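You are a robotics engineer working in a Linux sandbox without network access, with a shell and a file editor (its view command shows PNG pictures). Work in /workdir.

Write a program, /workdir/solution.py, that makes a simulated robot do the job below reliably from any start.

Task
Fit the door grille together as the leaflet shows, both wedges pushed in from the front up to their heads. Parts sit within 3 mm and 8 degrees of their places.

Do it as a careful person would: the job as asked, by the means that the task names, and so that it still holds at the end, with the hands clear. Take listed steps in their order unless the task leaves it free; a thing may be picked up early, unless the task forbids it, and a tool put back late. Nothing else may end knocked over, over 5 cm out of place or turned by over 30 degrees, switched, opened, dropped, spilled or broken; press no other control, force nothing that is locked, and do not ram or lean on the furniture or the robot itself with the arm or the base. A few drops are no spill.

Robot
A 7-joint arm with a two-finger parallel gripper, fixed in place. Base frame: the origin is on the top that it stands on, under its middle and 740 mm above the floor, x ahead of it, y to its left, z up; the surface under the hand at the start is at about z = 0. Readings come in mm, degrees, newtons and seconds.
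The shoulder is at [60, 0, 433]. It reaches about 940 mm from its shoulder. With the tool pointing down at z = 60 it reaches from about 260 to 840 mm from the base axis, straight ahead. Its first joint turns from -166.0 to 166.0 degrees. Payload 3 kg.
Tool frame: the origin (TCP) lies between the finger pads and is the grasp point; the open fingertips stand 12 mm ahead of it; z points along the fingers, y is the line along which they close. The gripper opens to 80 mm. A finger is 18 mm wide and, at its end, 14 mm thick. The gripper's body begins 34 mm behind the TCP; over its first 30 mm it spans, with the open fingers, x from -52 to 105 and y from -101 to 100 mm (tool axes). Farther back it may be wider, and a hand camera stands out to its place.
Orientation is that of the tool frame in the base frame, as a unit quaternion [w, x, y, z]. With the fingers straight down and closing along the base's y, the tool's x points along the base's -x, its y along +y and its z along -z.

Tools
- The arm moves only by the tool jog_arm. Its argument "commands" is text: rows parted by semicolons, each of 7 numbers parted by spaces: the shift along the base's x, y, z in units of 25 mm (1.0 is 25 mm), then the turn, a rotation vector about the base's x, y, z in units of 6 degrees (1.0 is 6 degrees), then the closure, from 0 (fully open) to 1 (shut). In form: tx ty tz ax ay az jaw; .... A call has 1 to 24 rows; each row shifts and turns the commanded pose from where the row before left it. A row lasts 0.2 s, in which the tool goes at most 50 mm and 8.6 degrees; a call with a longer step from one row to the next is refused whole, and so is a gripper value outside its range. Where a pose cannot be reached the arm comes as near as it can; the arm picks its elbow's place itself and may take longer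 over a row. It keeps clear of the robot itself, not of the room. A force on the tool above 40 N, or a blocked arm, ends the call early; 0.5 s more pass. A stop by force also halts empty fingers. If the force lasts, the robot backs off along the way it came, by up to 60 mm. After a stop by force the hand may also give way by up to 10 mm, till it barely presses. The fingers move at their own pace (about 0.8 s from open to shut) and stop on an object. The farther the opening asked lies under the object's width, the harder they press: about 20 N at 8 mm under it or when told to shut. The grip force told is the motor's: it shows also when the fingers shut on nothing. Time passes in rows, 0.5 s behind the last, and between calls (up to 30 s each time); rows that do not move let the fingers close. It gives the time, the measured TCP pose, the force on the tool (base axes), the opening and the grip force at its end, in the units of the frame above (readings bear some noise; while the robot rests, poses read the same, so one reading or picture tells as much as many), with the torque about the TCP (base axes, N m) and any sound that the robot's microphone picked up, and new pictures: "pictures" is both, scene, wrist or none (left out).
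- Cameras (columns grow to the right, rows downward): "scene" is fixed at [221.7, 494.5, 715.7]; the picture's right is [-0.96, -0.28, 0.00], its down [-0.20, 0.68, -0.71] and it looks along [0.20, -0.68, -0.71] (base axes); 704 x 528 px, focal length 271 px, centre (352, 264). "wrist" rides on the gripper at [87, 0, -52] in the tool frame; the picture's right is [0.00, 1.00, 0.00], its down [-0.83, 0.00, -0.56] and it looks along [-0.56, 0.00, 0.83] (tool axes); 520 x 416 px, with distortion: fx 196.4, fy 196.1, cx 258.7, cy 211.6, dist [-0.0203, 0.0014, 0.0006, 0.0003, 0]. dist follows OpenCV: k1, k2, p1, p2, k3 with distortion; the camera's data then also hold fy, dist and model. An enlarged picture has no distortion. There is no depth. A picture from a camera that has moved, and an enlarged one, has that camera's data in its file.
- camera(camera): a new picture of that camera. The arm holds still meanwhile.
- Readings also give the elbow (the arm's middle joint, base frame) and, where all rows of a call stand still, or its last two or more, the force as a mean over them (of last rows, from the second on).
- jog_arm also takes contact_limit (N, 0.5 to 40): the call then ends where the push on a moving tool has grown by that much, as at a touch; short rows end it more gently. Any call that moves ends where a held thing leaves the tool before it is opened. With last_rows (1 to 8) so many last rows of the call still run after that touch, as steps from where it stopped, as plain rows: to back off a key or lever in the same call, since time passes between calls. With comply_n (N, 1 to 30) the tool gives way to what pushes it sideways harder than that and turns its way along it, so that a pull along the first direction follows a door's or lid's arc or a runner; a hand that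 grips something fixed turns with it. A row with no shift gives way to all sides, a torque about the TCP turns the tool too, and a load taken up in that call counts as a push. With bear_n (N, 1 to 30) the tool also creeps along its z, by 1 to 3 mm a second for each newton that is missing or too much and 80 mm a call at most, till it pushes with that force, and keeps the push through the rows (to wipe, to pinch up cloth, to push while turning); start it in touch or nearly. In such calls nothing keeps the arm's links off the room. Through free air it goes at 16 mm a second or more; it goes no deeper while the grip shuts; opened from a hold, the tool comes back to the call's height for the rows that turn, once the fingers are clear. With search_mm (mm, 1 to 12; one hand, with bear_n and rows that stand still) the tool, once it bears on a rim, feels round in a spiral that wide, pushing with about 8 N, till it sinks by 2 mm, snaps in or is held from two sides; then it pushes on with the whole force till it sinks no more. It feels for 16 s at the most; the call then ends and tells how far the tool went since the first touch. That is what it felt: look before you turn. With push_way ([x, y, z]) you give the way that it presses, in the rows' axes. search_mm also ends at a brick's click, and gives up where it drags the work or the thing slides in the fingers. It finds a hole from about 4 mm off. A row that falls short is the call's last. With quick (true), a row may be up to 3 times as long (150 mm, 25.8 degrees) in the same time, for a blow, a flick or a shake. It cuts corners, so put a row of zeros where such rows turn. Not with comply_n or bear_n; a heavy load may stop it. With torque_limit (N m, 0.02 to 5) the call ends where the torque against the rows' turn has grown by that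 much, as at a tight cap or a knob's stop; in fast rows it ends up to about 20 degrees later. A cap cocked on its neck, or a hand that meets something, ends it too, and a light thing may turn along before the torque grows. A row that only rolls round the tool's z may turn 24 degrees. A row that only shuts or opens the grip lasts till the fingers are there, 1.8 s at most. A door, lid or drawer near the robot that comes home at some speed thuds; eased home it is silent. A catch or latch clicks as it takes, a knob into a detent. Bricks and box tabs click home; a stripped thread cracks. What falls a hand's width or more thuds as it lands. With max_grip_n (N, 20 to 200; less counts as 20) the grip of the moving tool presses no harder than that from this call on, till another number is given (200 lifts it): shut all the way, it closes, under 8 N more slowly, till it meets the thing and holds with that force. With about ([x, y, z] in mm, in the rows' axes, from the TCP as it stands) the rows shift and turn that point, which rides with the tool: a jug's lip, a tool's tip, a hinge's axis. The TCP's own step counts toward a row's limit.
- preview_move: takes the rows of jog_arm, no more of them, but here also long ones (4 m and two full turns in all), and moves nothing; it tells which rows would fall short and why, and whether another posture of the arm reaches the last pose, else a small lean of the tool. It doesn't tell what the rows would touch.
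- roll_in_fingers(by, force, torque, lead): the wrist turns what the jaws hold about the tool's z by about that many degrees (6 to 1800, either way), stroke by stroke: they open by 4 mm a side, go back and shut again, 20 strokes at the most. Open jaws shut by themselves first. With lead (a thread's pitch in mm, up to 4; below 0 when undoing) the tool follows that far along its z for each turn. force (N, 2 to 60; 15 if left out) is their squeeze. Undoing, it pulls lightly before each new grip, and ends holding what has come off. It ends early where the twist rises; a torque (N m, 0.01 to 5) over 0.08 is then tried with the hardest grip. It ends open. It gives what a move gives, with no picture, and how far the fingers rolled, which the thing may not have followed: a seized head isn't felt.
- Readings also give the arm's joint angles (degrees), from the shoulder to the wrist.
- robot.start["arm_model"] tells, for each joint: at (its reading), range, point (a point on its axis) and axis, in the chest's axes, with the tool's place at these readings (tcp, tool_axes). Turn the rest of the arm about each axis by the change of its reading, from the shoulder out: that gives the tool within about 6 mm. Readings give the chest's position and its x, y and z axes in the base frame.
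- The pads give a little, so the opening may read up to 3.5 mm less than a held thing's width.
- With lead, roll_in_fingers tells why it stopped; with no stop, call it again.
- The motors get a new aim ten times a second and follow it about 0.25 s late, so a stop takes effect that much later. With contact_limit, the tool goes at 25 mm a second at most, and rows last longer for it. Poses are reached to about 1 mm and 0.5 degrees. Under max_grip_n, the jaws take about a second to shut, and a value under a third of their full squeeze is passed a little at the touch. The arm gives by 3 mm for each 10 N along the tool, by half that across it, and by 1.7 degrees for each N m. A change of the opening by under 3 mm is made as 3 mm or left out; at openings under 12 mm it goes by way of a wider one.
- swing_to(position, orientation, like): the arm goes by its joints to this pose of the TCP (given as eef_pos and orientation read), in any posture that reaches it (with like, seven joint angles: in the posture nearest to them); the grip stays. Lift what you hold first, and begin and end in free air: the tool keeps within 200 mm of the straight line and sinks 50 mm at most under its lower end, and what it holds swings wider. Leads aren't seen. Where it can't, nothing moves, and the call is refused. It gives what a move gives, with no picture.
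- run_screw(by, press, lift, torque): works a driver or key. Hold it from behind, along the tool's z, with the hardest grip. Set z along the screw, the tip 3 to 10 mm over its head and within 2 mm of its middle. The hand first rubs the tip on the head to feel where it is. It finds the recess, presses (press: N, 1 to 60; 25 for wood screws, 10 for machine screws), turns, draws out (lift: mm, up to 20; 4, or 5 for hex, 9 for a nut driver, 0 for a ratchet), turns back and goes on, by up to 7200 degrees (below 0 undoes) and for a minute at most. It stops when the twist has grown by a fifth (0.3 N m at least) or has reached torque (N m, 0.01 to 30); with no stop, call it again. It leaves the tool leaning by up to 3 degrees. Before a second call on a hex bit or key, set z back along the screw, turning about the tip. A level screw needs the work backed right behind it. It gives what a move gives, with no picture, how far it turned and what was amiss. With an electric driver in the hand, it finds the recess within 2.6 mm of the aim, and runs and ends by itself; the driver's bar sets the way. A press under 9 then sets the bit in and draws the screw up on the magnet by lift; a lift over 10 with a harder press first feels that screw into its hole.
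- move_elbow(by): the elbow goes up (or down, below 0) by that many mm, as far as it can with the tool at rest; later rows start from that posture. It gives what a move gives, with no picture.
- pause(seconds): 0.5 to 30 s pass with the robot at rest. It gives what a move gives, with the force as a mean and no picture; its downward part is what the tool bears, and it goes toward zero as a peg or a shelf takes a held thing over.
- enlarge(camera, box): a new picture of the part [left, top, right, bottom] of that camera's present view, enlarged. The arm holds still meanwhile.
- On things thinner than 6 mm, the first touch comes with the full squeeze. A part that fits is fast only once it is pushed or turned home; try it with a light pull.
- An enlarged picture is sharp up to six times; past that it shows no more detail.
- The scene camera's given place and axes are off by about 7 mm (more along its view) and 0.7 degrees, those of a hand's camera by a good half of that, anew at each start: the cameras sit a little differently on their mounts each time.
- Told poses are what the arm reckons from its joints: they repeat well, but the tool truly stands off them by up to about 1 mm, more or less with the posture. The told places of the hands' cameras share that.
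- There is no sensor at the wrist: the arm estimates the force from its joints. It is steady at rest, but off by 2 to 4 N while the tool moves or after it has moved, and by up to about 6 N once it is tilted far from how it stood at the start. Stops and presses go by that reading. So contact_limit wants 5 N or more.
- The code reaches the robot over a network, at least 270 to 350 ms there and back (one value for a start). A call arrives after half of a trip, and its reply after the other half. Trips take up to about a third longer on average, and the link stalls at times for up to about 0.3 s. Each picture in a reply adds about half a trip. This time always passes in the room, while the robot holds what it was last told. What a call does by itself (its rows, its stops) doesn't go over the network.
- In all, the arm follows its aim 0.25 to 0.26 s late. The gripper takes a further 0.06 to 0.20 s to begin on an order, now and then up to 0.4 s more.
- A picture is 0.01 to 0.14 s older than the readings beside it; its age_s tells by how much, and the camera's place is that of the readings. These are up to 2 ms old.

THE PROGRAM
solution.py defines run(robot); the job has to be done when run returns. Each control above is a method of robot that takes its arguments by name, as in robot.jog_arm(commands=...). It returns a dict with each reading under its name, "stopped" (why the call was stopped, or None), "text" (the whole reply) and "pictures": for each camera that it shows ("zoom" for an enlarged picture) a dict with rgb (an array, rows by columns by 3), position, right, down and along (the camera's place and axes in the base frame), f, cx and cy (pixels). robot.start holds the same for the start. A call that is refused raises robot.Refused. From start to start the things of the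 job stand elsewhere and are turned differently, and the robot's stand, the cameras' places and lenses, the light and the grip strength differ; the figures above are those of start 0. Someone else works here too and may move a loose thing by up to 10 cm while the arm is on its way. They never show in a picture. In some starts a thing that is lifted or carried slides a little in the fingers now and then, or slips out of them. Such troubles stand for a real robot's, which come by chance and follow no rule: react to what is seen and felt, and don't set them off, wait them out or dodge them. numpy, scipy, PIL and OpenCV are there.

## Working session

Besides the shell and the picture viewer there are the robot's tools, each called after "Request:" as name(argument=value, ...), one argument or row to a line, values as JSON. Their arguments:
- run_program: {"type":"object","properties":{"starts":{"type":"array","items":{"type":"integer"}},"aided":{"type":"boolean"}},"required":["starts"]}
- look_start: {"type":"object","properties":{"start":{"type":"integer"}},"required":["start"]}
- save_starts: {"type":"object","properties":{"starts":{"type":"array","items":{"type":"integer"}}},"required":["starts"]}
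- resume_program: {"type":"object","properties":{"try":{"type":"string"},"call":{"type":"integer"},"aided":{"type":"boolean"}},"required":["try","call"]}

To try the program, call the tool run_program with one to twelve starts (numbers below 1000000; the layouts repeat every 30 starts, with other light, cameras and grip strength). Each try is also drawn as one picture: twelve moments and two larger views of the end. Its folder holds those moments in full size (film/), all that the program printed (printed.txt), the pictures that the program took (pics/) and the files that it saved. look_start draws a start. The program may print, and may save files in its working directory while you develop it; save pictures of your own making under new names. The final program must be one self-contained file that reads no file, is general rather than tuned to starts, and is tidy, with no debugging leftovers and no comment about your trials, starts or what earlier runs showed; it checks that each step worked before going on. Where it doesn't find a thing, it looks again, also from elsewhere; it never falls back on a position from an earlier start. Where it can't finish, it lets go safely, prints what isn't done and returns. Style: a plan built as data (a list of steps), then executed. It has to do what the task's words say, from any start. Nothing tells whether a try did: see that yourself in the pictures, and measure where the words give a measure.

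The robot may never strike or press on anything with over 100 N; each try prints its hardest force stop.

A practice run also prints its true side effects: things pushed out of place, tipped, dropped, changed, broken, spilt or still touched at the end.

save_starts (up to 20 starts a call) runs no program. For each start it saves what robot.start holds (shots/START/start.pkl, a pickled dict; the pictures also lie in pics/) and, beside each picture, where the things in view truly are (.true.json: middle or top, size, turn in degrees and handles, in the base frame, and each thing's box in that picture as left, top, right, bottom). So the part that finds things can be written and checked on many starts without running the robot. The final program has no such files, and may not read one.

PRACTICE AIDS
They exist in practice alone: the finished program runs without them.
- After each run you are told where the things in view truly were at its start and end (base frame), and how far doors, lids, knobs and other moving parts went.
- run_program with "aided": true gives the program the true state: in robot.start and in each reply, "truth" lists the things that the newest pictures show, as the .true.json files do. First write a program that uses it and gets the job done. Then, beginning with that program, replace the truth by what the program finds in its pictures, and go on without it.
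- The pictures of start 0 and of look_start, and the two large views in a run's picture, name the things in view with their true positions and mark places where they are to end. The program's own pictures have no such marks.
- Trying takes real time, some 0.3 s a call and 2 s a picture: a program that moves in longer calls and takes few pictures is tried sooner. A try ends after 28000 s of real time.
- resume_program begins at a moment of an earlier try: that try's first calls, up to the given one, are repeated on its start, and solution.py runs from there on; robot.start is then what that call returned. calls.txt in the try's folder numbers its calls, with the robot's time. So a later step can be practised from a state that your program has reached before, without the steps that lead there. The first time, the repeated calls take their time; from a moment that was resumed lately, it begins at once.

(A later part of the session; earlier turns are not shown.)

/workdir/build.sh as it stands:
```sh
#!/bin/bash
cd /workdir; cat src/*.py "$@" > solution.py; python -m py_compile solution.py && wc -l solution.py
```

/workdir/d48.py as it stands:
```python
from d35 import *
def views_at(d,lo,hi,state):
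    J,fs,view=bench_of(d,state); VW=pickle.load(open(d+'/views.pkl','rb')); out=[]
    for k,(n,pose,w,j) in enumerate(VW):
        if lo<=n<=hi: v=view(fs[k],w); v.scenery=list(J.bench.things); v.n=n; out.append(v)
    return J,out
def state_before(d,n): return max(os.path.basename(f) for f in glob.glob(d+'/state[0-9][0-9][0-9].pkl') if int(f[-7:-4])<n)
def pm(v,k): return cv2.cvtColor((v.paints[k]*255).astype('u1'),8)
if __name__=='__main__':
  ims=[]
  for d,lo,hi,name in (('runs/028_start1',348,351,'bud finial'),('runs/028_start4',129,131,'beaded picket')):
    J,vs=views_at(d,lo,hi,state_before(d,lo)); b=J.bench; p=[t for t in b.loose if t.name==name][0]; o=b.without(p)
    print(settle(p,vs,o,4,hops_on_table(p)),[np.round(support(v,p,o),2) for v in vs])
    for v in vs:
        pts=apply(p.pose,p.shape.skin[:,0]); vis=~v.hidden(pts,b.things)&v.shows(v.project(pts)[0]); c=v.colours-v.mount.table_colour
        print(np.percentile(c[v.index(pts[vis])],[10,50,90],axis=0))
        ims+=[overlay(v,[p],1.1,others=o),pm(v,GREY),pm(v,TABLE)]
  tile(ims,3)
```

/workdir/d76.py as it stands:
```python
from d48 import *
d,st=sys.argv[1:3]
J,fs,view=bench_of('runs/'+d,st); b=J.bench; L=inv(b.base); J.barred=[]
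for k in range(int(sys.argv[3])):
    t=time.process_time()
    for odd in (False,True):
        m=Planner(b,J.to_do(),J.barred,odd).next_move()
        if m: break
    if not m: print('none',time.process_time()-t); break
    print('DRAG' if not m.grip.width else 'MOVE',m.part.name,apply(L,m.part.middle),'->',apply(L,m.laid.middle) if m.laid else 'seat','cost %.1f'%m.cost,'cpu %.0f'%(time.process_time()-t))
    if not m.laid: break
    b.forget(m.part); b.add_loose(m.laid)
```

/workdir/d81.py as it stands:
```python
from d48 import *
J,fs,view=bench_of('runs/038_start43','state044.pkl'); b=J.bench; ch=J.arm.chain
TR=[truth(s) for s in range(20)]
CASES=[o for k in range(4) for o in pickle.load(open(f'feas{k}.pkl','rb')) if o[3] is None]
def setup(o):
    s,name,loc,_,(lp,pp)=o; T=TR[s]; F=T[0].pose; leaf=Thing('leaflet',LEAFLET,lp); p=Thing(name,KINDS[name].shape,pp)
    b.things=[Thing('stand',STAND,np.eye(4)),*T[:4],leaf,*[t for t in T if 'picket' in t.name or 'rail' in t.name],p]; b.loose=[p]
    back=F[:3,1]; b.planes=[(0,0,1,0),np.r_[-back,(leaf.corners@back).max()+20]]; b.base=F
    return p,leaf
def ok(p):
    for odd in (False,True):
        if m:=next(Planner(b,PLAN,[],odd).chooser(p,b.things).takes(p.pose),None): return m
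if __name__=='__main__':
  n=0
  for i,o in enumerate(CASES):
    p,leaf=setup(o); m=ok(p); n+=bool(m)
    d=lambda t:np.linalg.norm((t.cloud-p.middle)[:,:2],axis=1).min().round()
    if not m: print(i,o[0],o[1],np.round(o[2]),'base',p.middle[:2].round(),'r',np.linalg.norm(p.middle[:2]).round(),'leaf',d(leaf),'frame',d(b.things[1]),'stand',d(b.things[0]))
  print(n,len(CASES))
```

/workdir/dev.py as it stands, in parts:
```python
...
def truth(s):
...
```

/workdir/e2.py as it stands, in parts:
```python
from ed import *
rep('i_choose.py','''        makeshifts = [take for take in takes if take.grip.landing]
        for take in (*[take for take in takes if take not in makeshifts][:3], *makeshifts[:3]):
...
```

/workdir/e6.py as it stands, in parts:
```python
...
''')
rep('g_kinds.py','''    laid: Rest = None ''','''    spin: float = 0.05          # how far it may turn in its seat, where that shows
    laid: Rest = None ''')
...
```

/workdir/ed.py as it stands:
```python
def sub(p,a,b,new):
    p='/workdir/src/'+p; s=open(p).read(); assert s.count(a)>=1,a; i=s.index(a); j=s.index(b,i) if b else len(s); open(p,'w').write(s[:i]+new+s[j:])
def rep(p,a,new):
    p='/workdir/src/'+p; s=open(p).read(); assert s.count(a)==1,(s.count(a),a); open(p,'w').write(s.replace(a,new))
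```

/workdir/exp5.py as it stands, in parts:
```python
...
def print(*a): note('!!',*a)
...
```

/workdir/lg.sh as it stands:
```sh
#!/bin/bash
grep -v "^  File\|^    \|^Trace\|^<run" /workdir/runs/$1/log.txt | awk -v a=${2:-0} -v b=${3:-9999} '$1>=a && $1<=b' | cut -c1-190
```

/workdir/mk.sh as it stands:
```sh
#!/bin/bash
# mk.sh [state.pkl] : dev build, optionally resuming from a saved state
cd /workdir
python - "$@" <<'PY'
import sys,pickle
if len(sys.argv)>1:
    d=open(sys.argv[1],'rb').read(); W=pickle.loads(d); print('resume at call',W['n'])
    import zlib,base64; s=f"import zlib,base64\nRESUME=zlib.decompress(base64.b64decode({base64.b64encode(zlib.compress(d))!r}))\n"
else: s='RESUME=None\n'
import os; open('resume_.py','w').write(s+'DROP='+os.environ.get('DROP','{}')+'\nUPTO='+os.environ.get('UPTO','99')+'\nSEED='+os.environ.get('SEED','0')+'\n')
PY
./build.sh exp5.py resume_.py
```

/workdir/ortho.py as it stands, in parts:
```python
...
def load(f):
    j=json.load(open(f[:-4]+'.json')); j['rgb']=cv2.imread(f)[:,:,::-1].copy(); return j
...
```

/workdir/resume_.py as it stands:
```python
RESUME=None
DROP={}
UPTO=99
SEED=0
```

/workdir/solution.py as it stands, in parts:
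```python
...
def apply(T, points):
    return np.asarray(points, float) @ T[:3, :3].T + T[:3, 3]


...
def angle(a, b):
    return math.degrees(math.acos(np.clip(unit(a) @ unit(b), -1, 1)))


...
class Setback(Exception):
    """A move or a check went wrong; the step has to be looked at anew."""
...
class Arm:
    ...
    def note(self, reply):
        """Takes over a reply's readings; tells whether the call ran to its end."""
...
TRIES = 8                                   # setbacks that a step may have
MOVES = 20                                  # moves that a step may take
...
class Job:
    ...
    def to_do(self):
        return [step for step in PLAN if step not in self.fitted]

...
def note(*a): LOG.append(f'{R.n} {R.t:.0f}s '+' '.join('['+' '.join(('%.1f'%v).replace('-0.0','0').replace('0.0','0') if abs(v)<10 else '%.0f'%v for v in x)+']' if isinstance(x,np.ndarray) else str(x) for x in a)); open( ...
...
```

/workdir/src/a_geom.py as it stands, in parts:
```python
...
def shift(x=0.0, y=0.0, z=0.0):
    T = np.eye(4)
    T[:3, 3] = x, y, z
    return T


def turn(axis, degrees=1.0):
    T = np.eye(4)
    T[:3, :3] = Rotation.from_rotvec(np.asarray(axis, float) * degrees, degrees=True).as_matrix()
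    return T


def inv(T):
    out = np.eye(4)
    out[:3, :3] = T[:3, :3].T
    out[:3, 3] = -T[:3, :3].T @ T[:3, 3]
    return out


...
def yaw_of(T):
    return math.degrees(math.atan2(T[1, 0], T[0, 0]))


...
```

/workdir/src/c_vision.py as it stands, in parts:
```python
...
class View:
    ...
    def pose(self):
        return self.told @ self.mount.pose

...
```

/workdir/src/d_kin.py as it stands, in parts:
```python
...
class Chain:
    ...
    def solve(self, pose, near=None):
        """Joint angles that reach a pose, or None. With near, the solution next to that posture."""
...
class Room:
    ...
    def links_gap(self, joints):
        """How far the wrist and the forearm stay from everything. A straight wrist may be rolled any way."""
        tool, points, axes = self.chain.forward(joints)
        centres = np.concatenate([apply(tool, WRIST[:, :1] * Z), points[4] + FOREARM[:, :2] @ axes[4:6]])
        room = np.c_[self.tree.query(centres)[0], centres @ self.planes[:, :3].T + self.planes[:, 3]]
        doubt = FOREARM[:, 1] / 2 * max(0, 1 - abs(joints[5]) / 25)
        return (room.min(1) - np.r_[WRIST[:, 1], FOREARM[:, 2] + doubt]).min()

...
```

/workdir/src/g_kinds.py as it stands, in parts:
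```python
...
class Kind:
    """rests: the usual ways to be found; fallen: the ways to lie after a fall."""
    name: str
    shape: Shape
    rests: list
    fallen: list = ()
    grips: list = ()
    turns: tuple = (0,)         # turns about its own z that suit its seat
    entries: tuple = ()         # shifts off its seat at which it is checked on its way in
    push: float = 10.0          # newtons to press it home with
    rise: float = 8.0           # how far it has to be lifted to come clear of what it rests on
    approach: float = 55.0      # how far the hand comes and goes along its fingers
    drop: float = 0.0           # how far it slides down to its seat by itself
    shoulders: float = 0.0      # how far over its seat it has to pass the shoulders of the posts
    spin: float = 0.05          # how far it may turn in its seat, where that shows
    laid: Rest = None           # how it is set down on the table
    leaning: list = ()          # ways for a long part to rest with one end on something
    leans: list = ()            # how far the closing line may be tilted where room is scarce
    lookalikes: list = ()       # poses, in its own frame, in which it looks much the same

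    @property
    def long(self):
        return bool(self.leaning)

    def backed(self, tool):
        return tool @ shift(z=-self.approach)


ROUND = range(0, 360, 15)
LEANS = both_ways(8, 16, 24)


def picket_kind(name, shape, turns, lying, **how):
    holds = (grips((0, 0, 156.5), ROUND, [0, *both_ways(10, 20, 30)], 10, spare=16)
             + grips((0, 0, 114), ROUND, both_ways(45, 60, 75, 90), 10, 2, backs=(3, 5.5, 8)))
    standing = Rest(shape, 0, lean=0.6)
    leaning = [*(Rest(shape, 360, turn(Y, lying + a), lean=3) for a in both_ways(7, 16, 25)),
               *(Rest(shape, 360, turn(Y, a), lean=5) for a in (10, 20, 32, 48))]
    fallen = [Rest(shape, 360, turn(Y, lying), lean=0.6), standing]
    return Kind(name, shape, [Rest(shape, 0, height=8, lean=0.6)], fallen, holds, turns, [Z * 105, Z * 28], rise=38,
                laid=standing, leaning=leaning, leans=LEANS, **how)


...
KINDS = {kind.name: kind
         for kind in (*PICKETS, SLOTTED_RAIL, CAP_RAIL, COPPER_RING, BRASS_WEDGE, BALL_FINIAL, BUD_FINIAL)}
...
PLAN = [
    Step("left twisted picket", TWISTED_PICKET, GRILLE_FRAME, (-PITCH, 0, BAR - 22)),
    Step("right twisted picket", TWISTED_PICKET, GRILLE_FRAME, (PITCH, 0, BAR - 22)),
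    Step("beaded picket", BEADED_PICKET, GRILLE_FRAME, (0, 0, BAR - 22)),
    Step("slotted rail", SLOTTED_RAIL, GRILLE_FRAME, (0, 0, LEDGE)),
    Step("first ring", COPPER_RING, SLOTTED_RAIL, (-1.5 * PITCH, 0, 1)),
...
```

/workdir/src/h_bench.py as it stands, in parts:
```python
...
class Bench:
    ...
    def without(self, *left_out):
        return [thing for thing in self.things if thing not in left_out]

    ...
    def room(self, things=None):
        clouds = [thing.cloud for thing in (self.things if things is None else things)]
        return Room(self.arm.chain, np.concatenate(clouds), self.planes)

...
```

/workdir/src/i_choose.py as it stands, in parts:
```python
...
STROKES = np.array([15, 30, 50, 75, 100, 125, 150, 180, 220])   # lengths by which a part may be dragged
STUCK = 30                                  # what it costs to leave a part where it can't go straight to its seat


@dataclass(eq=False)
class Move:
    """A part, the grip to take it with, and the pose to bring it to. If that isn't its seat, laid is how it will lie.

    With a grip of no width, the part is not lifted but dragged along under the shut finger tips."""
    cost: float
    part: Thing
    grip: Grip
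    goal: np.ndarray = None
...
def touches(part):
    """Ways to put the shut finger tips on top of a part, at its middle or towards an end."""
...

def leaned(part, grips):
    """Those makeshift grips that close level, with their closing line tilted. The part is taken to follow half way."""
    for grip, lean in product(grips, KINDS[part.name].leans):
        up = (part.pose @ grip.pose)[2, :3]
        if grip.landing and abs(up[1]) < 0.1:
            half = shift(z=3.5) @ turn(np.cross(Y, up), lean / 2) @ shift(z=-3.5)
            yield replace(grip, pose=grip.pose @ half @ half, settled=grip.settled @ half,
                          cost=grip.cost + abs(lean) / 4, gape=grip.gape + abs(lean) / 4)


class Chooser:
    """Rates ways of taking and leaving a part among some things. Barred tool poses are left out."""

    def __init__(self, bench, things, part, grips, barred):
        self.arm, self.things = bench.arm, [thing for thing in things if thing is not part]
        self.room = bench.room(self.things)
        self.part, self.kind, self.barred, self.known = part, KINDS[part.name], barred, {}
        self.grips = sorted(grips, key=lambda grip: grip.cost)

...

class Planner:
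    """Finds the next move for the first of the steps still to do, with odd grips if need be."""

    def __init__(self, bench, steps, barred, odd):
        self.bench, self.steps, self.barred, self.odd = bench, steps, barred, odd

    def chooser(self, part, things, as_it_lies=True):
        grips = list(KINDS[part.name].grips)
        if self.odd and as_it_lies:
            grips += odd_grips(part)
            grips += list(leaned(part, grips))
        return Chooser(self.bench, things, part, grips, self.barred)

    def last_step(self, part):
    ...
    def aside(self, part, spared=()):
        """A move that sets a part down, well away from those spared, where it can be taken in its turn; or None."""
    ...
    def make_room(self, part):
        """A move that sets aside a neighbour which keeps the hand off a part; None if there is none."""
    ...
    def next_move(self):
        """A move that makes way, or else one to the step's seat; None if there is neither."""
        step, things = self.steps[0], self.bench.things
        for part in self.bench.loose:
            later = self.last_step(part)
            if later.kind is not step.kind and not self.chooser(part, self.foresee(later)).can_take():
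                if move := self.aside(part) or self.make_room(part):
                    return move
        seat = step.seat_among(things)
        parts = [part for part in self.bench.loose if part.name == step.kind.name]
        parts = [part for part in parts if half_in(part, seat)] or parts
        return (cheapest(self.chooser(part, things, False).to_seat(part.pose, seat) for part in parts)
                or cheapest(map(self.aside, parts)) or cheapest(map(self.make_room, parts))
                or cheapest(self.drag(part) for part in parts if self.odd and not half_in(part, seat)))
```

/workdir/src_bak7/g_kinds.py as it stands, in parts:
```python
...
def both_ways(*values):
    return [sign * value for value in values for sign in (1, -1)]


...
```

```bash
cd /workdir; export OMP_NUM_THREADS=1 OPENBLAS_NUM_THREADS=1; cat > e1.py <<'E'
from ed import *
rep('i_choose.py','''class Planner:
    """Finds the next move for the first of the steps still to do, with odd grips if need be."""

    def __init__(self, bench, steps, barred, odd):
        self.bench, self.steps, self.barred, self.odd = bench, steps, barred, odd
''','''@dataclass
class Planner:
    """Finds the next move for the first of the steps still to do, with odd grips if need be."""
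    bench: Bench
    steps: list
    barred: list
    odd: bool
''')
rep('i_choose.py','''                if move := self.aside(part) or self.make_room(part):''','''                if move := self.aside(part) or self.make_room(part) or replace(self, odd=True).aside(part):''')
E
python e1.py; cat > d83.py <<'E'
from d81 import *
for i in (9,17,18,29,35,36,46,48):
    o=CASES[i]; p,leaf=setup(o); L=inv(b.base); room=b.room(b.without(p)); K=KINDS[p.name]
    G=Planner(b,PLAN,[],True).chooser(p,b.things).grips
    rows=[]
    for tag,GG in (('grip',G),('touch',list(touches(p)))):
      rows=[]
      for g in GG:
        tool=p.pose@g.pose; way=[shift(z=K.rise)@tool,tool,K.backed(tool)]
        if tool[2,2]>0.3: continue
        gaps=np.min([room.gaps(w,g.opening) for w in way],0)
        if gaps.min()<-12: continue
        js=[ch.solve(w) for w in way]
        if any(j is None for j in js): continue
        lg=min(room.links_gap(j) for j in js)
        rows.append((min(gaps.min(),lg),gaps[:2].round(),round(lg),(L@tool)[:3,2].round(2),js[1].round()))
      print(i,np.round(o[2]),round(yaw_of(L@p.pose)),tag,len(rows),*(max(rows,key=lambda r:r[0])[1:] if rows else ()))
E
python d83.py
```

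```text
9 [196. -50.] 13 grip 281 [-1.  4.] 55 [ 0.35  0.48 -0.8 ] [ 50.  40. -13. 160.  -6.  16.   3.]
9 [196. -50.] 13 touch 10 [19.  2.] -2 [ 0.37 -0.01 -0.93] [  2.  37.   5. 170.  -5.  -4.  13.]
17 [214. -21.] 18 grip 199 [-2. -4.] -2 [ 0.36  0.12 -0.93] [  15.   43.   -2.  169.    3.  -10. -188.]
17 [214. -21.] 18 touch 3 [ 19. -11.] -32 [ 0.57  0.03 -0.82] [   3.   36.    1.  165.    1.   14. -179.]
18 [222. -27.] -33 grip 251 [-2. -2.] 39 [ 0.42  0.65 -0.64] [ 48.  44. -12. 155. -16.  30.   7.]
18 [222. -27.] -33 touch 7 [ 19. -11.] -10 [ 0.56  0.12 -0.82] [  11.   36.   -1.  166.   -0.   13. -181.]
29 [214. -32.] -51 grip 261 [ 1. -2.] 8 [ 0.24 -0.29 -0.93] [  14.   44.   13.  164.  -15.   -7. -135.]
29 [214. -32.] -51 touch 15 [19.  3.] 15 [ 0.24 -0.29 -0.93] [  12.   40.   15.  166.  -16.   -6. -133.]
35 [206. -16.] 12 grip 187 [-5.  0.] 5 [ 0.34  0.21 -0.92] [  24.   43.   -6.  168.    7.   -8. -178.]
35 [206. -16.] 12 touch 0
36 [206. -27.] 34 grip 348 [1. 9.] 22 [ 0.12  0.08 -0.99] [  55.   43.   -2.  166.    5.  -21. -120.]
36 [206. -27.] 34 touch 19 [19.  6.] 21 [ 0.16 -0.14 -0.98] [  32.   39.    5.  168.  -11.  -17. -137.]
46 [211. -25.] 23 grip 216 [-2. -4.] -1 [ 0.1   0.25 -0.96] [  -7.   41.    8.  159. -122.   24.  -33.]
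46 [211. -25.] 23 touch 2 [19. -9.] 1 [ 0.3  -0.23 -0.93] [ 16.  37.   0. 161. 103.  18. -52.]
48 [215. -58.] -8 grip 357 [4. 0.] 56 [ 0.47  0.35 -0.81] [ 35.  39.  -4. 161.  -3.  16.  -3.]
48 [215. -58.] -8 touch 15 [19.  2.] 2 [ 0.34 -0.15 -0.93] [ 27.  37.   1. 160. 101.  17. -51.]
```

```bash
cd /workdir; export OMP_NUM_THREADS=1 OPENBLAS_NUM_THREADS=1; cat > e1.py <<'E'
from ed import *
sub('i_choose.py','''def leaned(part, grips):''','''class Chooser:''','''def leaned(part, grips):
    """Random variants of the makeshift grips that close level, with the closing line tilted and turned a little.

    The part is taken to follow the fingers half way."""
    for grip in grips * 6 if KINDS[part.name].may_lean else ():
        up, pad = (part.pose @ grip.pose)[2, :3], shift(z=3.5)
        if grip.landing and abs(up[1]) < 0.1:
            lean, yaw, tilt = DICE.uniform(-1, 1, 3) * (26, 8, 10)
            half, tilted = turn(lean * np.cross(Y, up) + yaw * up, 0.5), turn(Y, tilt) @ inv(pad)
            yield replace(grip, pose=grip.pose @ pad @ half @ half @ tilted, settled=grip.settled @ pad @ half @ tilted,
                          cost=grip.cost + 1 + abs(lean) / 4, gape=grip.gape + abs(lean) / 6)


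''')
rep('i_choose.py','''STUCK = 30 ''','''DICE = np.random.default_rng(0)
STUCK = 30 ''')
rep('g_kinds.py','''    leans: list = ()            # how far the closing line may be tilted where room is scarce''','''    may_lean: bool = False      # whether it can be taken with the closing line tilted''')
rep('g_kinds.py','''LEANS = both_ways(8, 16, 24)
''','')
s=open('src/g_kinds.py').read().replace('leans=LEANS','may_lean=True'); open('src/g_kinds.py','w').write(s)
E
python e1.py; sed -i 's/for odd in (False,True):/for odd in (False,True,True,True,True):/' d81.py; time python d81.py; time python d76.py 038_start43 state366.pkl 3;  python d76.py 038_start43 state044.pkl 3
```

```text
11 7 ball finial [277. 133.] base [193. -88.] r 212.0 leaf 23.0 frame 159.0 stand 41.0
13 12 ball finial [248. 120.] base [ 172. -125.] r 212.0 leaf 27.0 frame 128.0 stand 22.0
17 12 brass wedge [214. -21.] base [206.  16.] r 207.0 leaf 186.0 frame 61.0 stand 54.0
18 12 brass wedge [222. -27.] base [198.  22.] r 199.0 leaf 158.0 frame 69.0 stand 46.0
27 14 bud finial [347.  90.] base [189. -16.] r 190.0 leaf 54.0 frame 202.0 stand 37.0
28 7 bud finial [270. 102.] base [200. -57.] r 208.0 leaf 31.0 frame 135.0 stand 48.0
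30 12 bud finial [236.   6.] base [184. -11.] r 184.0 leaf 182.0 frame 84.0 stand 32.0
35 12 brass wedge [206. -16.] base [214.  11.] r 214.0 leaf 159.0 frame 53.0 stand 62.0
45 14 bud finial [360. 131.] base [209. -53.] r 216.0 leaf 54.0 frame 228.0 stand 57.0
46 12 brass wedge [211. -25.] base [209.  20.] r 210.0 leaf 199.0 frame 58.0 stand 57.0
40 50
MOVE ball finial [210.34 163.96  21.14] -> [-181.55 -198.59   21.14] cost 20.3 cpu 8
MOVE ball finial [-181.55 -198.59   21.14] -> seat cost 0.3 cpu 0
MOVE slotted rail [-26.89 -93.57  16.05] -> [  18.28 -220.15    4.  ] cost 7.3 cpu 3
MOVE ball finial [211.16 164.95  21.14] -> [-181.55 -198.59   21.14] cost 17.3 cpu 7
MOVE twisted picket [-344.78   37.02   94.99] -> seat cost 0.8 cpu 1
real	2m45.769s
user	2m45.132s
sys	0m0.367s

real	0m8.641s
user	0m8.501s
sys	0m0.115s
```

```bash
cd /workdir; export OMP_NUM_THREADS=1 OPENBLAS_NUM_THREADS=1; cat > exp_lean.py <<'E'

def _choose(J,g):
    b=J.bench
    todo=[p for p in b.loose if ('finial' in p.name or 'wedge' in p.name)]
    if COUNT[0]>=15: raise SystemError('enough')
    p=todo[0]; COUNT[0]+=1
    P=Planner(b,J.to_do(),J.barred,True); ch=P.chooser
    def chooser(part,things,as_it_lies=True):
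        c=ch(part,things,as_it_lies)
        if as_it_lies and part.pose[2,2]>0.95: c.grips=[x for x in c.grips if x.landing and abs((part.pose@x.pose)[2,1])>0.25]
        return c
    P.chooser=chooser
    m=P.aside(p)
    if m: note('LEAN %.0f'%(90-angle((p.pose@m.grip.pose)[:3,1],Z)),'pad',apply(m.grip.pose,3.5*Z),'w',m.grip.width); return m
    b.loose.remove(p); b.loose.append(p); raise Setback('none')
COUNT=[0]; Job.choose=lambda J:_choose(J,None); TRIES=MOVES=99
E
./mk.sh runs/038_start43/state044.pkl; cat exp_lean.py >> solution.py
```

```text
resume at call 44
2541 solution.py
```

Request:
resume_program(
  try="038_start43",
  call=44,
  aided=true,
)

```text
start 43: the program ran to its end; ended at 591 s after 197 calls; force stops 0; side effects: none; picture: runs/039_start43/film.png
truly, at the start (base frame, mm): twisted picket middle [815.0, 10.0, 95.0], turned 180.0 degrees; ball finial middle [260.0, -120.0, 21.0], turned -140.0 degrees; beaded picket middle [705.0, 10.0, 95.0], turned 180.0 degrees; bud finial middle [295.0, 240.0, 22.0], turned -165.0 degrees; twisted picket middle [760.0, 10.0, 95.0], turned 180.0 degrees; ball finial middle [270.0, 2.0, 21.0], turned 145.0 degrees; copper ring middle [790.0, 170.0, 29.0], turned 180.0 degrees; copper ring middle [790.0, 110.0, 29.0], turned 180.0 degrees; copper ring middle [710.0, 170.0, 29.0], turned 180.0 degrees; copper ring middle [710.0, 110.0, 29.0], turned 180.0 degrees; slotted rail middle [497.0, 139.0, 16.0], turned -167.0 degrees; cap rail middle [470.0, 207.0, 16.0], turned 180.0 degrees; brass wedge middle [294.0, 152.0, 10.0], turned 167.0 degrees; brass wedge middle [203.0, 234.0, 10.0], turned -175.0 degrees
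truly, at the end (base frame, mm): twisted picket middle [815.0, 10.0, 95.0], turned 180.0 degrees; ball finial middle [609.0, 270.0, 21.0], turned 158.0 degrees; beaded picket middle [705.0, 10.0, 95.0], turned 180.0 degrees; bud finial middle [346.0, 266.0, 22.0], turned -62.0 degrees; twisted picket middle [760.0, 10.0, 95.0], turned 180.0 degrees; ball finial middle [650.0, 211.0, 21.0], turned -35.0 degrees; copper ring middle [790.0, 110.0, 29.0], turned 180.0 degrees; copper ring middle [710.0, 170.0, 29.0], turned 180.0 degrees; copper ring middle [710.0, 110.0, 29.0], turned 180.0 degrees; slotted rail middle [497.0, 139.0, 16.0], turned -167.0 degrees; cap rail middle [470.0, 207.0, 16.0], turned 180.0 degrees; brass wedge middle [428.0, 268.0, 10.0], turned 117.0 degrees; brass wedge middle [203.0, 234.0, 10.0], turned -175.0 degrees; leaflet middle [538.0, -158.0, 133.0], turned 173.0 degrees
241 590s EXC SystemError('enough')
3 setbacks 0 fitted; t 590.3 cpu 120 MB 217
```

```bash
cd /workdir; ./lg.sh 039_start43 | grep -v STEP | cut -c1-170 | grep -v "^ " | head -90
```

```text
44 0s !! left twisted picket: none
44 0s LEAN 16 pad [0 0 16] w 12.000315238322202
44 0s TAKE brass wedge [293 151 9.0] cost 26.9 tilt 16 makeshift to [430 265]
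48 124s  confirm brass wedge True 0.63 [-0.2 -1.2 0 0.1 -0.1 0] TRUE [0.1 0 0.5] tilt 0/0
53 132s  width 11.8
60 143s  confirm brass wedge True 0.49 [1.2 0.1 0 0 0 3.1] TRUE [0.8 1.9 0.5] tilt 0/0
60 143s LEAN 22 pad [0 0 34] w 21.6
60 143s TAKE ball finial [270 1.0 21] cost 13.9 tilt 24 makeshift to [650 245]
66 160s  confirm ball finial True 0.66 [0.2 -2.0 0 -0.1 0 0] TRUE [0.2 -1.1 -0.1] tilt 0/0
71 169s  width 20.5
76 184s   stop: row 6: the force on the tool changed by as much a [-1.5 -0.2 -0.5]
79 187s  confirm ball finial True 0.80 [-6.5 2.9 0 -0.1 0.1 0] TRUE [-0.2 0.5 -0.1] tilt 0/0
79 187s LEAN -15 pad [0 0 34] w 21.6
79 187s TAKE bud finial [294 239 22] cost 11.0 tilt 16 makeshift to [350 265]
82 207s  confirm bud finial True 0.62 [-1.3 -1.4 0 0.2 -0.1 0] TRUE [-0.2 -0.3 0] tilt 0/0
87 216s  width 17.9
89 218s REFUSED swing_to it found no way there; nothing moved
93 232s   stop: row 6: the force on the tool changed by as much a [-0.1 1.3 -0.7]
96 235s  confirm bud finial True 0.62 [2.6 -1.1 0 0 0 0] TRUE [0.8 -0.2 0] tilt 0/0
96 235s LEAN -26 pad [0 0 34] w 21.6
96 235s TAKE ball finial [260 -122 21] cost 21.0 tilt 26 makeshift to [590 265]
104 264s  confirm ball finial True 0.79 [-0.6 -0.4 0 0.1 0.1 0] TRUE [-0.3 1.1 -0.1] tilt 0/0
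109 274s  width 20.5
114 293s   stop: row 6: the force on the tool changed by as much a [1.5 0.7 1.0]
117 296s  confirm ball finial True 0.59 [-1.6 -7.0 0 0 0 0] TRUE [1.6 0.6 -0.1] tilt 0/0
117 296s !! left twisted picket: none
117 296s LEAN 15 pad [0 0 17] w 12.002084603168399
117 296s TAKE brass wedge [429 266 9.0] cost 15.8 tilt 15 makeshift to [430 265]
121 308s  confirm brass wedge True 0.59 [1.4 0.2 0 0.1 0.1 -1.2] TRUE [1.5 0.6 0.5] tilt 0/0
126 316s  width 11.8
130 323s   stop: row 6: the force on the tool changed by as much a [0.9 0.9 1.4]
133 326s  confirm brass wedge True 0.75 [-1.3 0.5 0 0.1 0 1.4] TRUE [1.5 -0.6 0.5] tilt 0/0
133 326s LEAN 15 pad [0 0 34] w 21.6
133 326s TAKE ball finial [645 240 21] cost 10.5 tilt 15 makeshift to [650 225]
137 344s  confirm ball finial True 0.79 [0.4 1.2 0 0 0.1 0] TRUE [0.9 -0.2 -0.1] tilt 0/0
142 353s  width 20.1
149 368s  confirm ball finial True 0.65 [3.4 4.1 0 0.1 0 0] TRUE [0.5 0.8 -0.1] tilt 0/0
149 368s LEAN 15 pad [0 0 34] w 21.6
149 368s TAKE bud finial [349 262 22] cost 10.9 tilt 16 makeshift to [350 265]
152 389s  confirm bud finial True 0.54 [1.4 0.3 0 0 -0.1 0] TRUE [0.1 1.0 0] tilt 0/0
157 398s  width 17.9
161 404s   stop: row 6: the force on the tool changed by as much a [-1.1 -0.9 -0.8]
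164 408s  confirm bud finial True 0.48 [4.0 -2.2 0 0 0 0] TRUE [-0.5 0.4 0] tilt 0/0
164 408s LEAN 15 pad [0 0 34] w 21.6
164 408s TAKE ball finial [594 270 21] cost 10.8 tilt 15 makeshift to [610 265]
167 425s  confirm ball finial True 0.76 [-1.1 -1.3 0 0 0.1 0] TRUE [0 0 -0.1] tilt 0/0
172 434s  width 20.5
176 441s   stop: row 6: the force on the tool changed by as much a [-0.8 -0.8 -0.6]
179 445s  confirm ball finial True 0.72 [-1.9 3.7 0 0.1 0 0] TRUE [0.6 0 -0.1] tilt 0/0
179 445s !! left twisted picket: none
179 445s LEAN 15 pad [0 -10 17] w 12.000111608758772
179 445s TAKE brass wedge [430 264 9.0] cost 17.3 tilt 15 makeshift to [430 265]
183 453s  confirm brass wedge True 0.67 [-1.2 -0.9 0 0.1 0 0] TRUE [0.3 0.3 0.5] tilt 0/0
188 461s  width 11.4
192 468s   stop: row 6: the force on the tool changed by as much a [-1.1 0.9 0.7]
195 471s  confirm brass wedge True 0.54 [3.2 0.2 0 0.1 0 1.1] TRUE [0.2 0.3 0.5] tilt 0/0
195 471s LEAN -15 pad [0 0 34] w 21.6
195 471s TAKE ball finial [647 220 21] cost 11.5 tilt 15 makeshift to [650 205]
199 489s  confirm ball finial True 0.75 [0.2 -2.2 0 0 0 0] TRUE [1.3 -1.2 -0.1] tilt 0/0
204 498s  width 20.5
211 514s  confirm ball finial True 0.78 [0.6 4.6 0 0 0 0] TRUE [-0.2 1.4 -0.1] tilt 0/0
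211 514s LEAN -14 pad [0 0 34] w 21.6
211 514s TAKE bud finial [348 261 22] cost 10.7 tilt 15 makeshift to [350 265]
214 534s  confirm bud finial True 0.61 [-1.2 0.4 0 0 0 0] TRUE [-0.5 -0.8 0] tilt 0/0
219 543s  width 17.9
223 550s   stop: row 6: the force on the tool changed by as much a [-1.2 1.3 1.3]
226 553s  confirm bud finial True 0.49 [-3.1 -2.4 0 0.1 0.1 0] TRUE [-0.4 -1.4 0] tilt 0/0
226 553s LEAN -15 pad [0 0 34] w 21.6
226 553s TAKE ball finial [612 262 21] cost 10.8 tilt 15 makeshift to [610 265]
229 569s  confirm ball finial True 0.74 [-0.8 -1.0 0 -0.1 0 0] TRUE [0.1 -1.1 -0.1] tilt 0/0
234 579s  width 20.5
241 590s  confirm ball finial True 0.76 [4.0 -2.1 0 0.1 0.1 0] TRUE [-0.4 0.4 -0.1] tilt 0/0
241 590s EXC SystemError('enough')
```

```bash
cd /workdir; ./lg.sh 038_start37 76 147 | cut -c1-170;  ./lg.sh 038_start37 362 408 | cut -c1-170; python - <<'E'
import pickle,glob
for f in sorted(glob.glob('runs/038_start37/state[0-9]*.pkl')):
    W=pickle.load(open(f,'rb')); print(f[-12:],[(list(map(round,t['centre'][:2])),t['yaw']) for t in W['truth'] if t['name']=='twisted picket'])
E
```

```text
76 186s  confirm ball finial True 0.73 [0.4 -0.2 0 -0.1 0 0] TRUE [0 -1.9 -0.1] tilt 0/0
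76 186s STEP left twisted picket cpu 66
76 186s TAKE twisted picket [816 11 95] cost 0.8 tilt 0 
82 195s  confirm twisted picket True 0.61 [-0.1 -0.7 0 -0.1 0.3 0] TRUE [-0.3 -1.3 0] tilt 0/0
87 206s   stop: row 8: the held thing left the tool; the commande [-0.4 -0.6 -0.3]
87 206s !! left twisted picket: it has left the fingers
87 206s STEP left twisted picket cpu 69
92 220s  find ['twiste'] twiste [-345 38 95] TRUE [-0.6 -0.1 0] tilt 0/0
96 229s  find ['twiste'] twiste [-344 38 95] TRUE [0 -0.1 0] tilt 0/0
96 229s  examine twisted picket 0.62 [-344 38 95] TRUE [0 -0.1 0] tilt 0/0
96 229s TAKE twisted picket [761 10 95] cost 0.8 tilt 0 
100 244s  confirm twisted picket True 0.62 [-0.5 -1.2 0 -0.2 0.4 0] TRUE [-0.5 -1.3 0] tilt 0/0
105 255s  width 9.6
112 264s  sight 0.58 free 0.59 [-2.1 1.7 -0.8] hand [-0.1 -0.3 0 -0.1] base [0.2 -0.5 0] TRUE [-0.1 -1.4 0.2] tilt 0/0
116 272s  sight 0.60 free 0.60 [-1.9 1.8 -0.6] hand [-0.2 -0.4 0 -0.2] base [0 -0.3 0.1] TRUE [-0.3 -0.9 -0.1] tilt 1/0
118 279s  pressed [-0.2 0.5 -0.3 0 0 0] F [-0.2 0.3 8.4]
122 283s  look_over left twisted p [-0.9 0 0.7] 0.58 TRUE [-0.5 -1.1 -0.2] tilt 0/0
122 283s STEP right twisted picket cpu 84
122 283s TAKE twisted picket [815 10 95] cost 0.8 tilt 0 
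125 290s  confirm twisted picket True 0.58 [-1.3 -0.8 0 0 0.4 0] TRUE [-0.7 -1.0 0] tilt 0/0
130 301s  width 9.6
137 310s  sight 0.60 free 0.61 [-1.3 0.8 -0.7] hand [-0.1 -0.2 0 -0.2] base [0.2 -0.5 -0.1] TRUE [-1.3 -0.6 -0.3] tilt 0/0
141 318s  sight 0.58 free 0.58 [-2.4 2.1 -0.8] hand [-0.2 -0.3 0 -0.3] base [0 -0.9 -0.1] TRUE [-1.4 -1.8 -0.1] tilt 0/0
143 325s   stop: row 17: the force on the tool changed by as much  [-0.2 -0.2 1.0]
143 325s  pressed [-0.8 1.6 0.3 0.2 0 0.2] F [-0.2 -0.2 1.0]
147 329s  look_over right twisted  [-1.0 0.4 2.1] 0.58 TRUE [-0.6 -1.2 0] tilt 0/0
147 329s STEP beaded picket cpu 90
147 329s TAKE beaded picket [706 10 95] cost 0.9 tilt 0 
362 748s  look_over left wedge [0.2 -0.8 -1.3] 0.80 TRUE [-1.2 -0.2 0] tilt 0/0
362 748s STEP right wedge cpu 135
362 748s TAKE brass wedge [200 196 9.0] cost 3.7 tilt 45 
366 754s  confirm brass wedge True 0.79 [-0.2 -0.1 0 0 0 0.2] TRUE [-1.1 -0.3 0.5] tilt 0/0
371 762s  width 11.5
376 768s  sight 0.83 free 0.84 [-0.4 -0.8 -0.1] hand [-0.5 -0.2 0 0] base [0.4 -0.7 0.5] TRUE [-0.8 -0.6 -0.7] tilt 0/0
379 772s  sight 0.82 free 0.84 [0.3 -1.4 0.1] hand [-0.5 -0.3 0 -0.1] base [0.8 -0.5 1.0] TRUE [-1.2 0.1 -0.5] tilt 0/0
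381 780s   stop: row 22: the force on the tool changed by as much  [0.9 2.6 -2.0]
381 780s  pressed [-0.5 -3.2 0.2 0 -0.2 -0.2] F [0.9 2.6 -2.0]
384 782s  look_over right wedge [-0.7 -4.0 -0.7] 0.38 TRUE [-0.5 3.2 0.4] tilt 0/0
386 787s  look_over right wedge [-0.4 -3.3 -0.2] 0.40 TRUE [-0.5 3.2 0.4] tilt 0/0
388 789s  look_over right wedge [-0.4 -3.3 -0.2] 0.38 TRUE [-0.5 3.2 0.4] tilt 0/0
388 789s !! right wedge: the right wedge is not in its seat
388 789s STEP right wedge cpu 138
388 789s TAKE brass wedge [369 44 178] cost 2.4 tilt 30 
390 795s  confirm brass wedge True 0.71 [-0.5 -0.7 -0.5 0 0 0] TRUE [-1.3 -0.9 1.1] tilt 0/0
395 804s  width 11.5
400 810s  sight 0.78 free 0.78 [0.3 -0.1 0] hand [0.2 -0.3 0 0] base [-0.5 0.1 0.1] TRUE [-1.0 0 0.9] tilt 1/0
403 814s  sight 0.79 free 0.80 [0.4 -0.7 0] hand [0.3 -0.4 0 0] base [-0.4 -0.9 -0.1] TRUE [-1.2 0 0.4] tilt 0/0
405 821s   stop: row 22: the force on the tool changed by as much  [1.5 2.6 -1.1]
405 821s  pressed [0.4 -2.4 -0.4 -0.1 -0.2 0.2] F [1.5 2.6 -1.1]
408 824s  look_over right wedge [0.1 -1.4 -0.5] 0.47 TRUE [-0.8 2.1 0.4] tilt 0/0
408 824s STEP left ball finial cpu 140
408 824s TAKE ball finial [651 246 21] cost 0.3 tilt 0 
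state044.pkl [([815, 10], 180.0), ([760, 10], 180.0)]
state056.pkl [([815, 10], 180.0), ([760, 10], 180.0)]
state076.pkl [([815, 10], 180.0), ([760, 10], 180.0)]
state087.pkl [([815, 10], -177.0), ([760, 10], 180.0)]
state122.pkl [([815, 10], -177.0), ([520, 45], -179.0)]
state147.pkl [([420, 45], -175.0), ([520, 45], -179.0)]
state172.pkl [([420, 45], -175.0), ([520, 45], -179.0)]
state188.pkl [([420, 45], -175.0), ([520, 45], -179.0)]
state224.pkl [([420, 45], -171.0), ([520, 45], -179.0)]
state247.pkl [([420, 45], -171.0), ([520, 45], -179.0)]
state271.pkl [([420, 45], -171.0), ([520, 45], -179.0)]
state290.pkl [([420, 45], -171.0), ([520, 45], -179.0)]
state314.pkl [([420, 45], -171.0), ([520, 45], -179.0)]
state339.pkl [([420, 45], -171.0), ([520, 45], -179.0)]
state362.pkl [([420, 45], -171.0), ([520, 45], -179.0)]
state388.pkl [([420, 45], -171.0), ([520, 45], -179.0)]
state408.pkl [([420, 45], -171.0), ([520, 45], -179.0)]
state430.pkl [([420, 45], -171.0), ([520, 45], -179.0)]
state449.pkl [([420, 45], -171.0), ([520, 45], -179.0)]
state471.pkl [([420, 45], -171.0), ([520, 45], -179.0)]
```

```bash
cd /workdir; cat > d84.py <<'E'
from d48 import *
import re
for d in sorted(glob.glob('runs/03[0-9]_start*')+glob.glob('runs/04[0-9]_start*'))[int(sys.argv[1]) if sys.argv[1:] else 0:]:
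    if not os.path.exists(d+'/state_end.pkl'): continue
    W=pickle.load(open(d+'/state_end.pkl','rb'))
    if len(W['fitted'])<11: continue
    s=int(d.split('start')[1]); L=inv(truth(s)[0].pose)
    w=[(apply(L,t['centre'])-(0,1.35,0))[1].round(1) for t in W['truth'] if t['name']=='brass wedge' and t['centre'][2]>100]
    log=open(d+'/log.txt').read().split('\n'); pr=[]; on=False
    for l in log:
        if 'STEP' in l: on='wedge' in l
        if on and 'pressed' in l: pr.append(l.split('pressed')[1].split()[1])
        if on and 'stop: row' in l: pr.append('r'+l.split('row ')[1][:2])
    print(d[5:],w,' '.join(pr))
E
python d84.py | sed 's/np.float64//g'; python -c "
import pickle;print([t for t in pickle.load(open('runs/038_start37/state_end.pkl','rb'))['truth'] if 'wedge' in t['name']])"
```

```text
030_start12 [(-0.3), (-0.3)] -0.6 r7: -0.7
030_start6 [(-0.4), (-0.4)] r22 -1.2 r22 -1.4
033_start17 [(-1.0), (-1.0)] 1.4 r22 -0.1
033_start18 [(-1.0), (-1.0)] -37 r6: -0.8 -0.4
033_start19 [(-1.0), (-1.0)] r22 -1.6 -1.0
038_start32 [(-0.4), (-0.4)] -1.3 r6: r22 -0.3
038_start34 [(-0.4), (-0.4)] 0.6 r22 0.9
038_start36 [(-0.4), (-1.4)] 0.6 r6: r22 0.9
038_start37 [(-1.4), (-0.4)] -0.9 r22 -3.2 r22 -2.4
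038_start41 [(-1.0), (-1.0)] 0.2 r22 -0.6
038_start43 [(-0.4), (-0.4)] 1.1 r22 -0.7
[{'name': 'brass wedge', 'centre': [572.0, 45.0, 179.0], 'size': [12.0, 50.0, 19.0], 'yaw': -180.0, 'tilt': 0, 'foot_top_z': [169.0, 188.0]}, {'name': 'brass wedge', 'centre': [368.0, 44.0, 179.0], 'size': [12.0, 50.0, 19.0], 'yaw': -178.0, 'tilt': 0, 'foot_top_z': [169.0, 188.0]}]
```

```bash
cd /workdir; cp -r src src_bak13; ./mk.sh
```

```text
2540 solution.py
```

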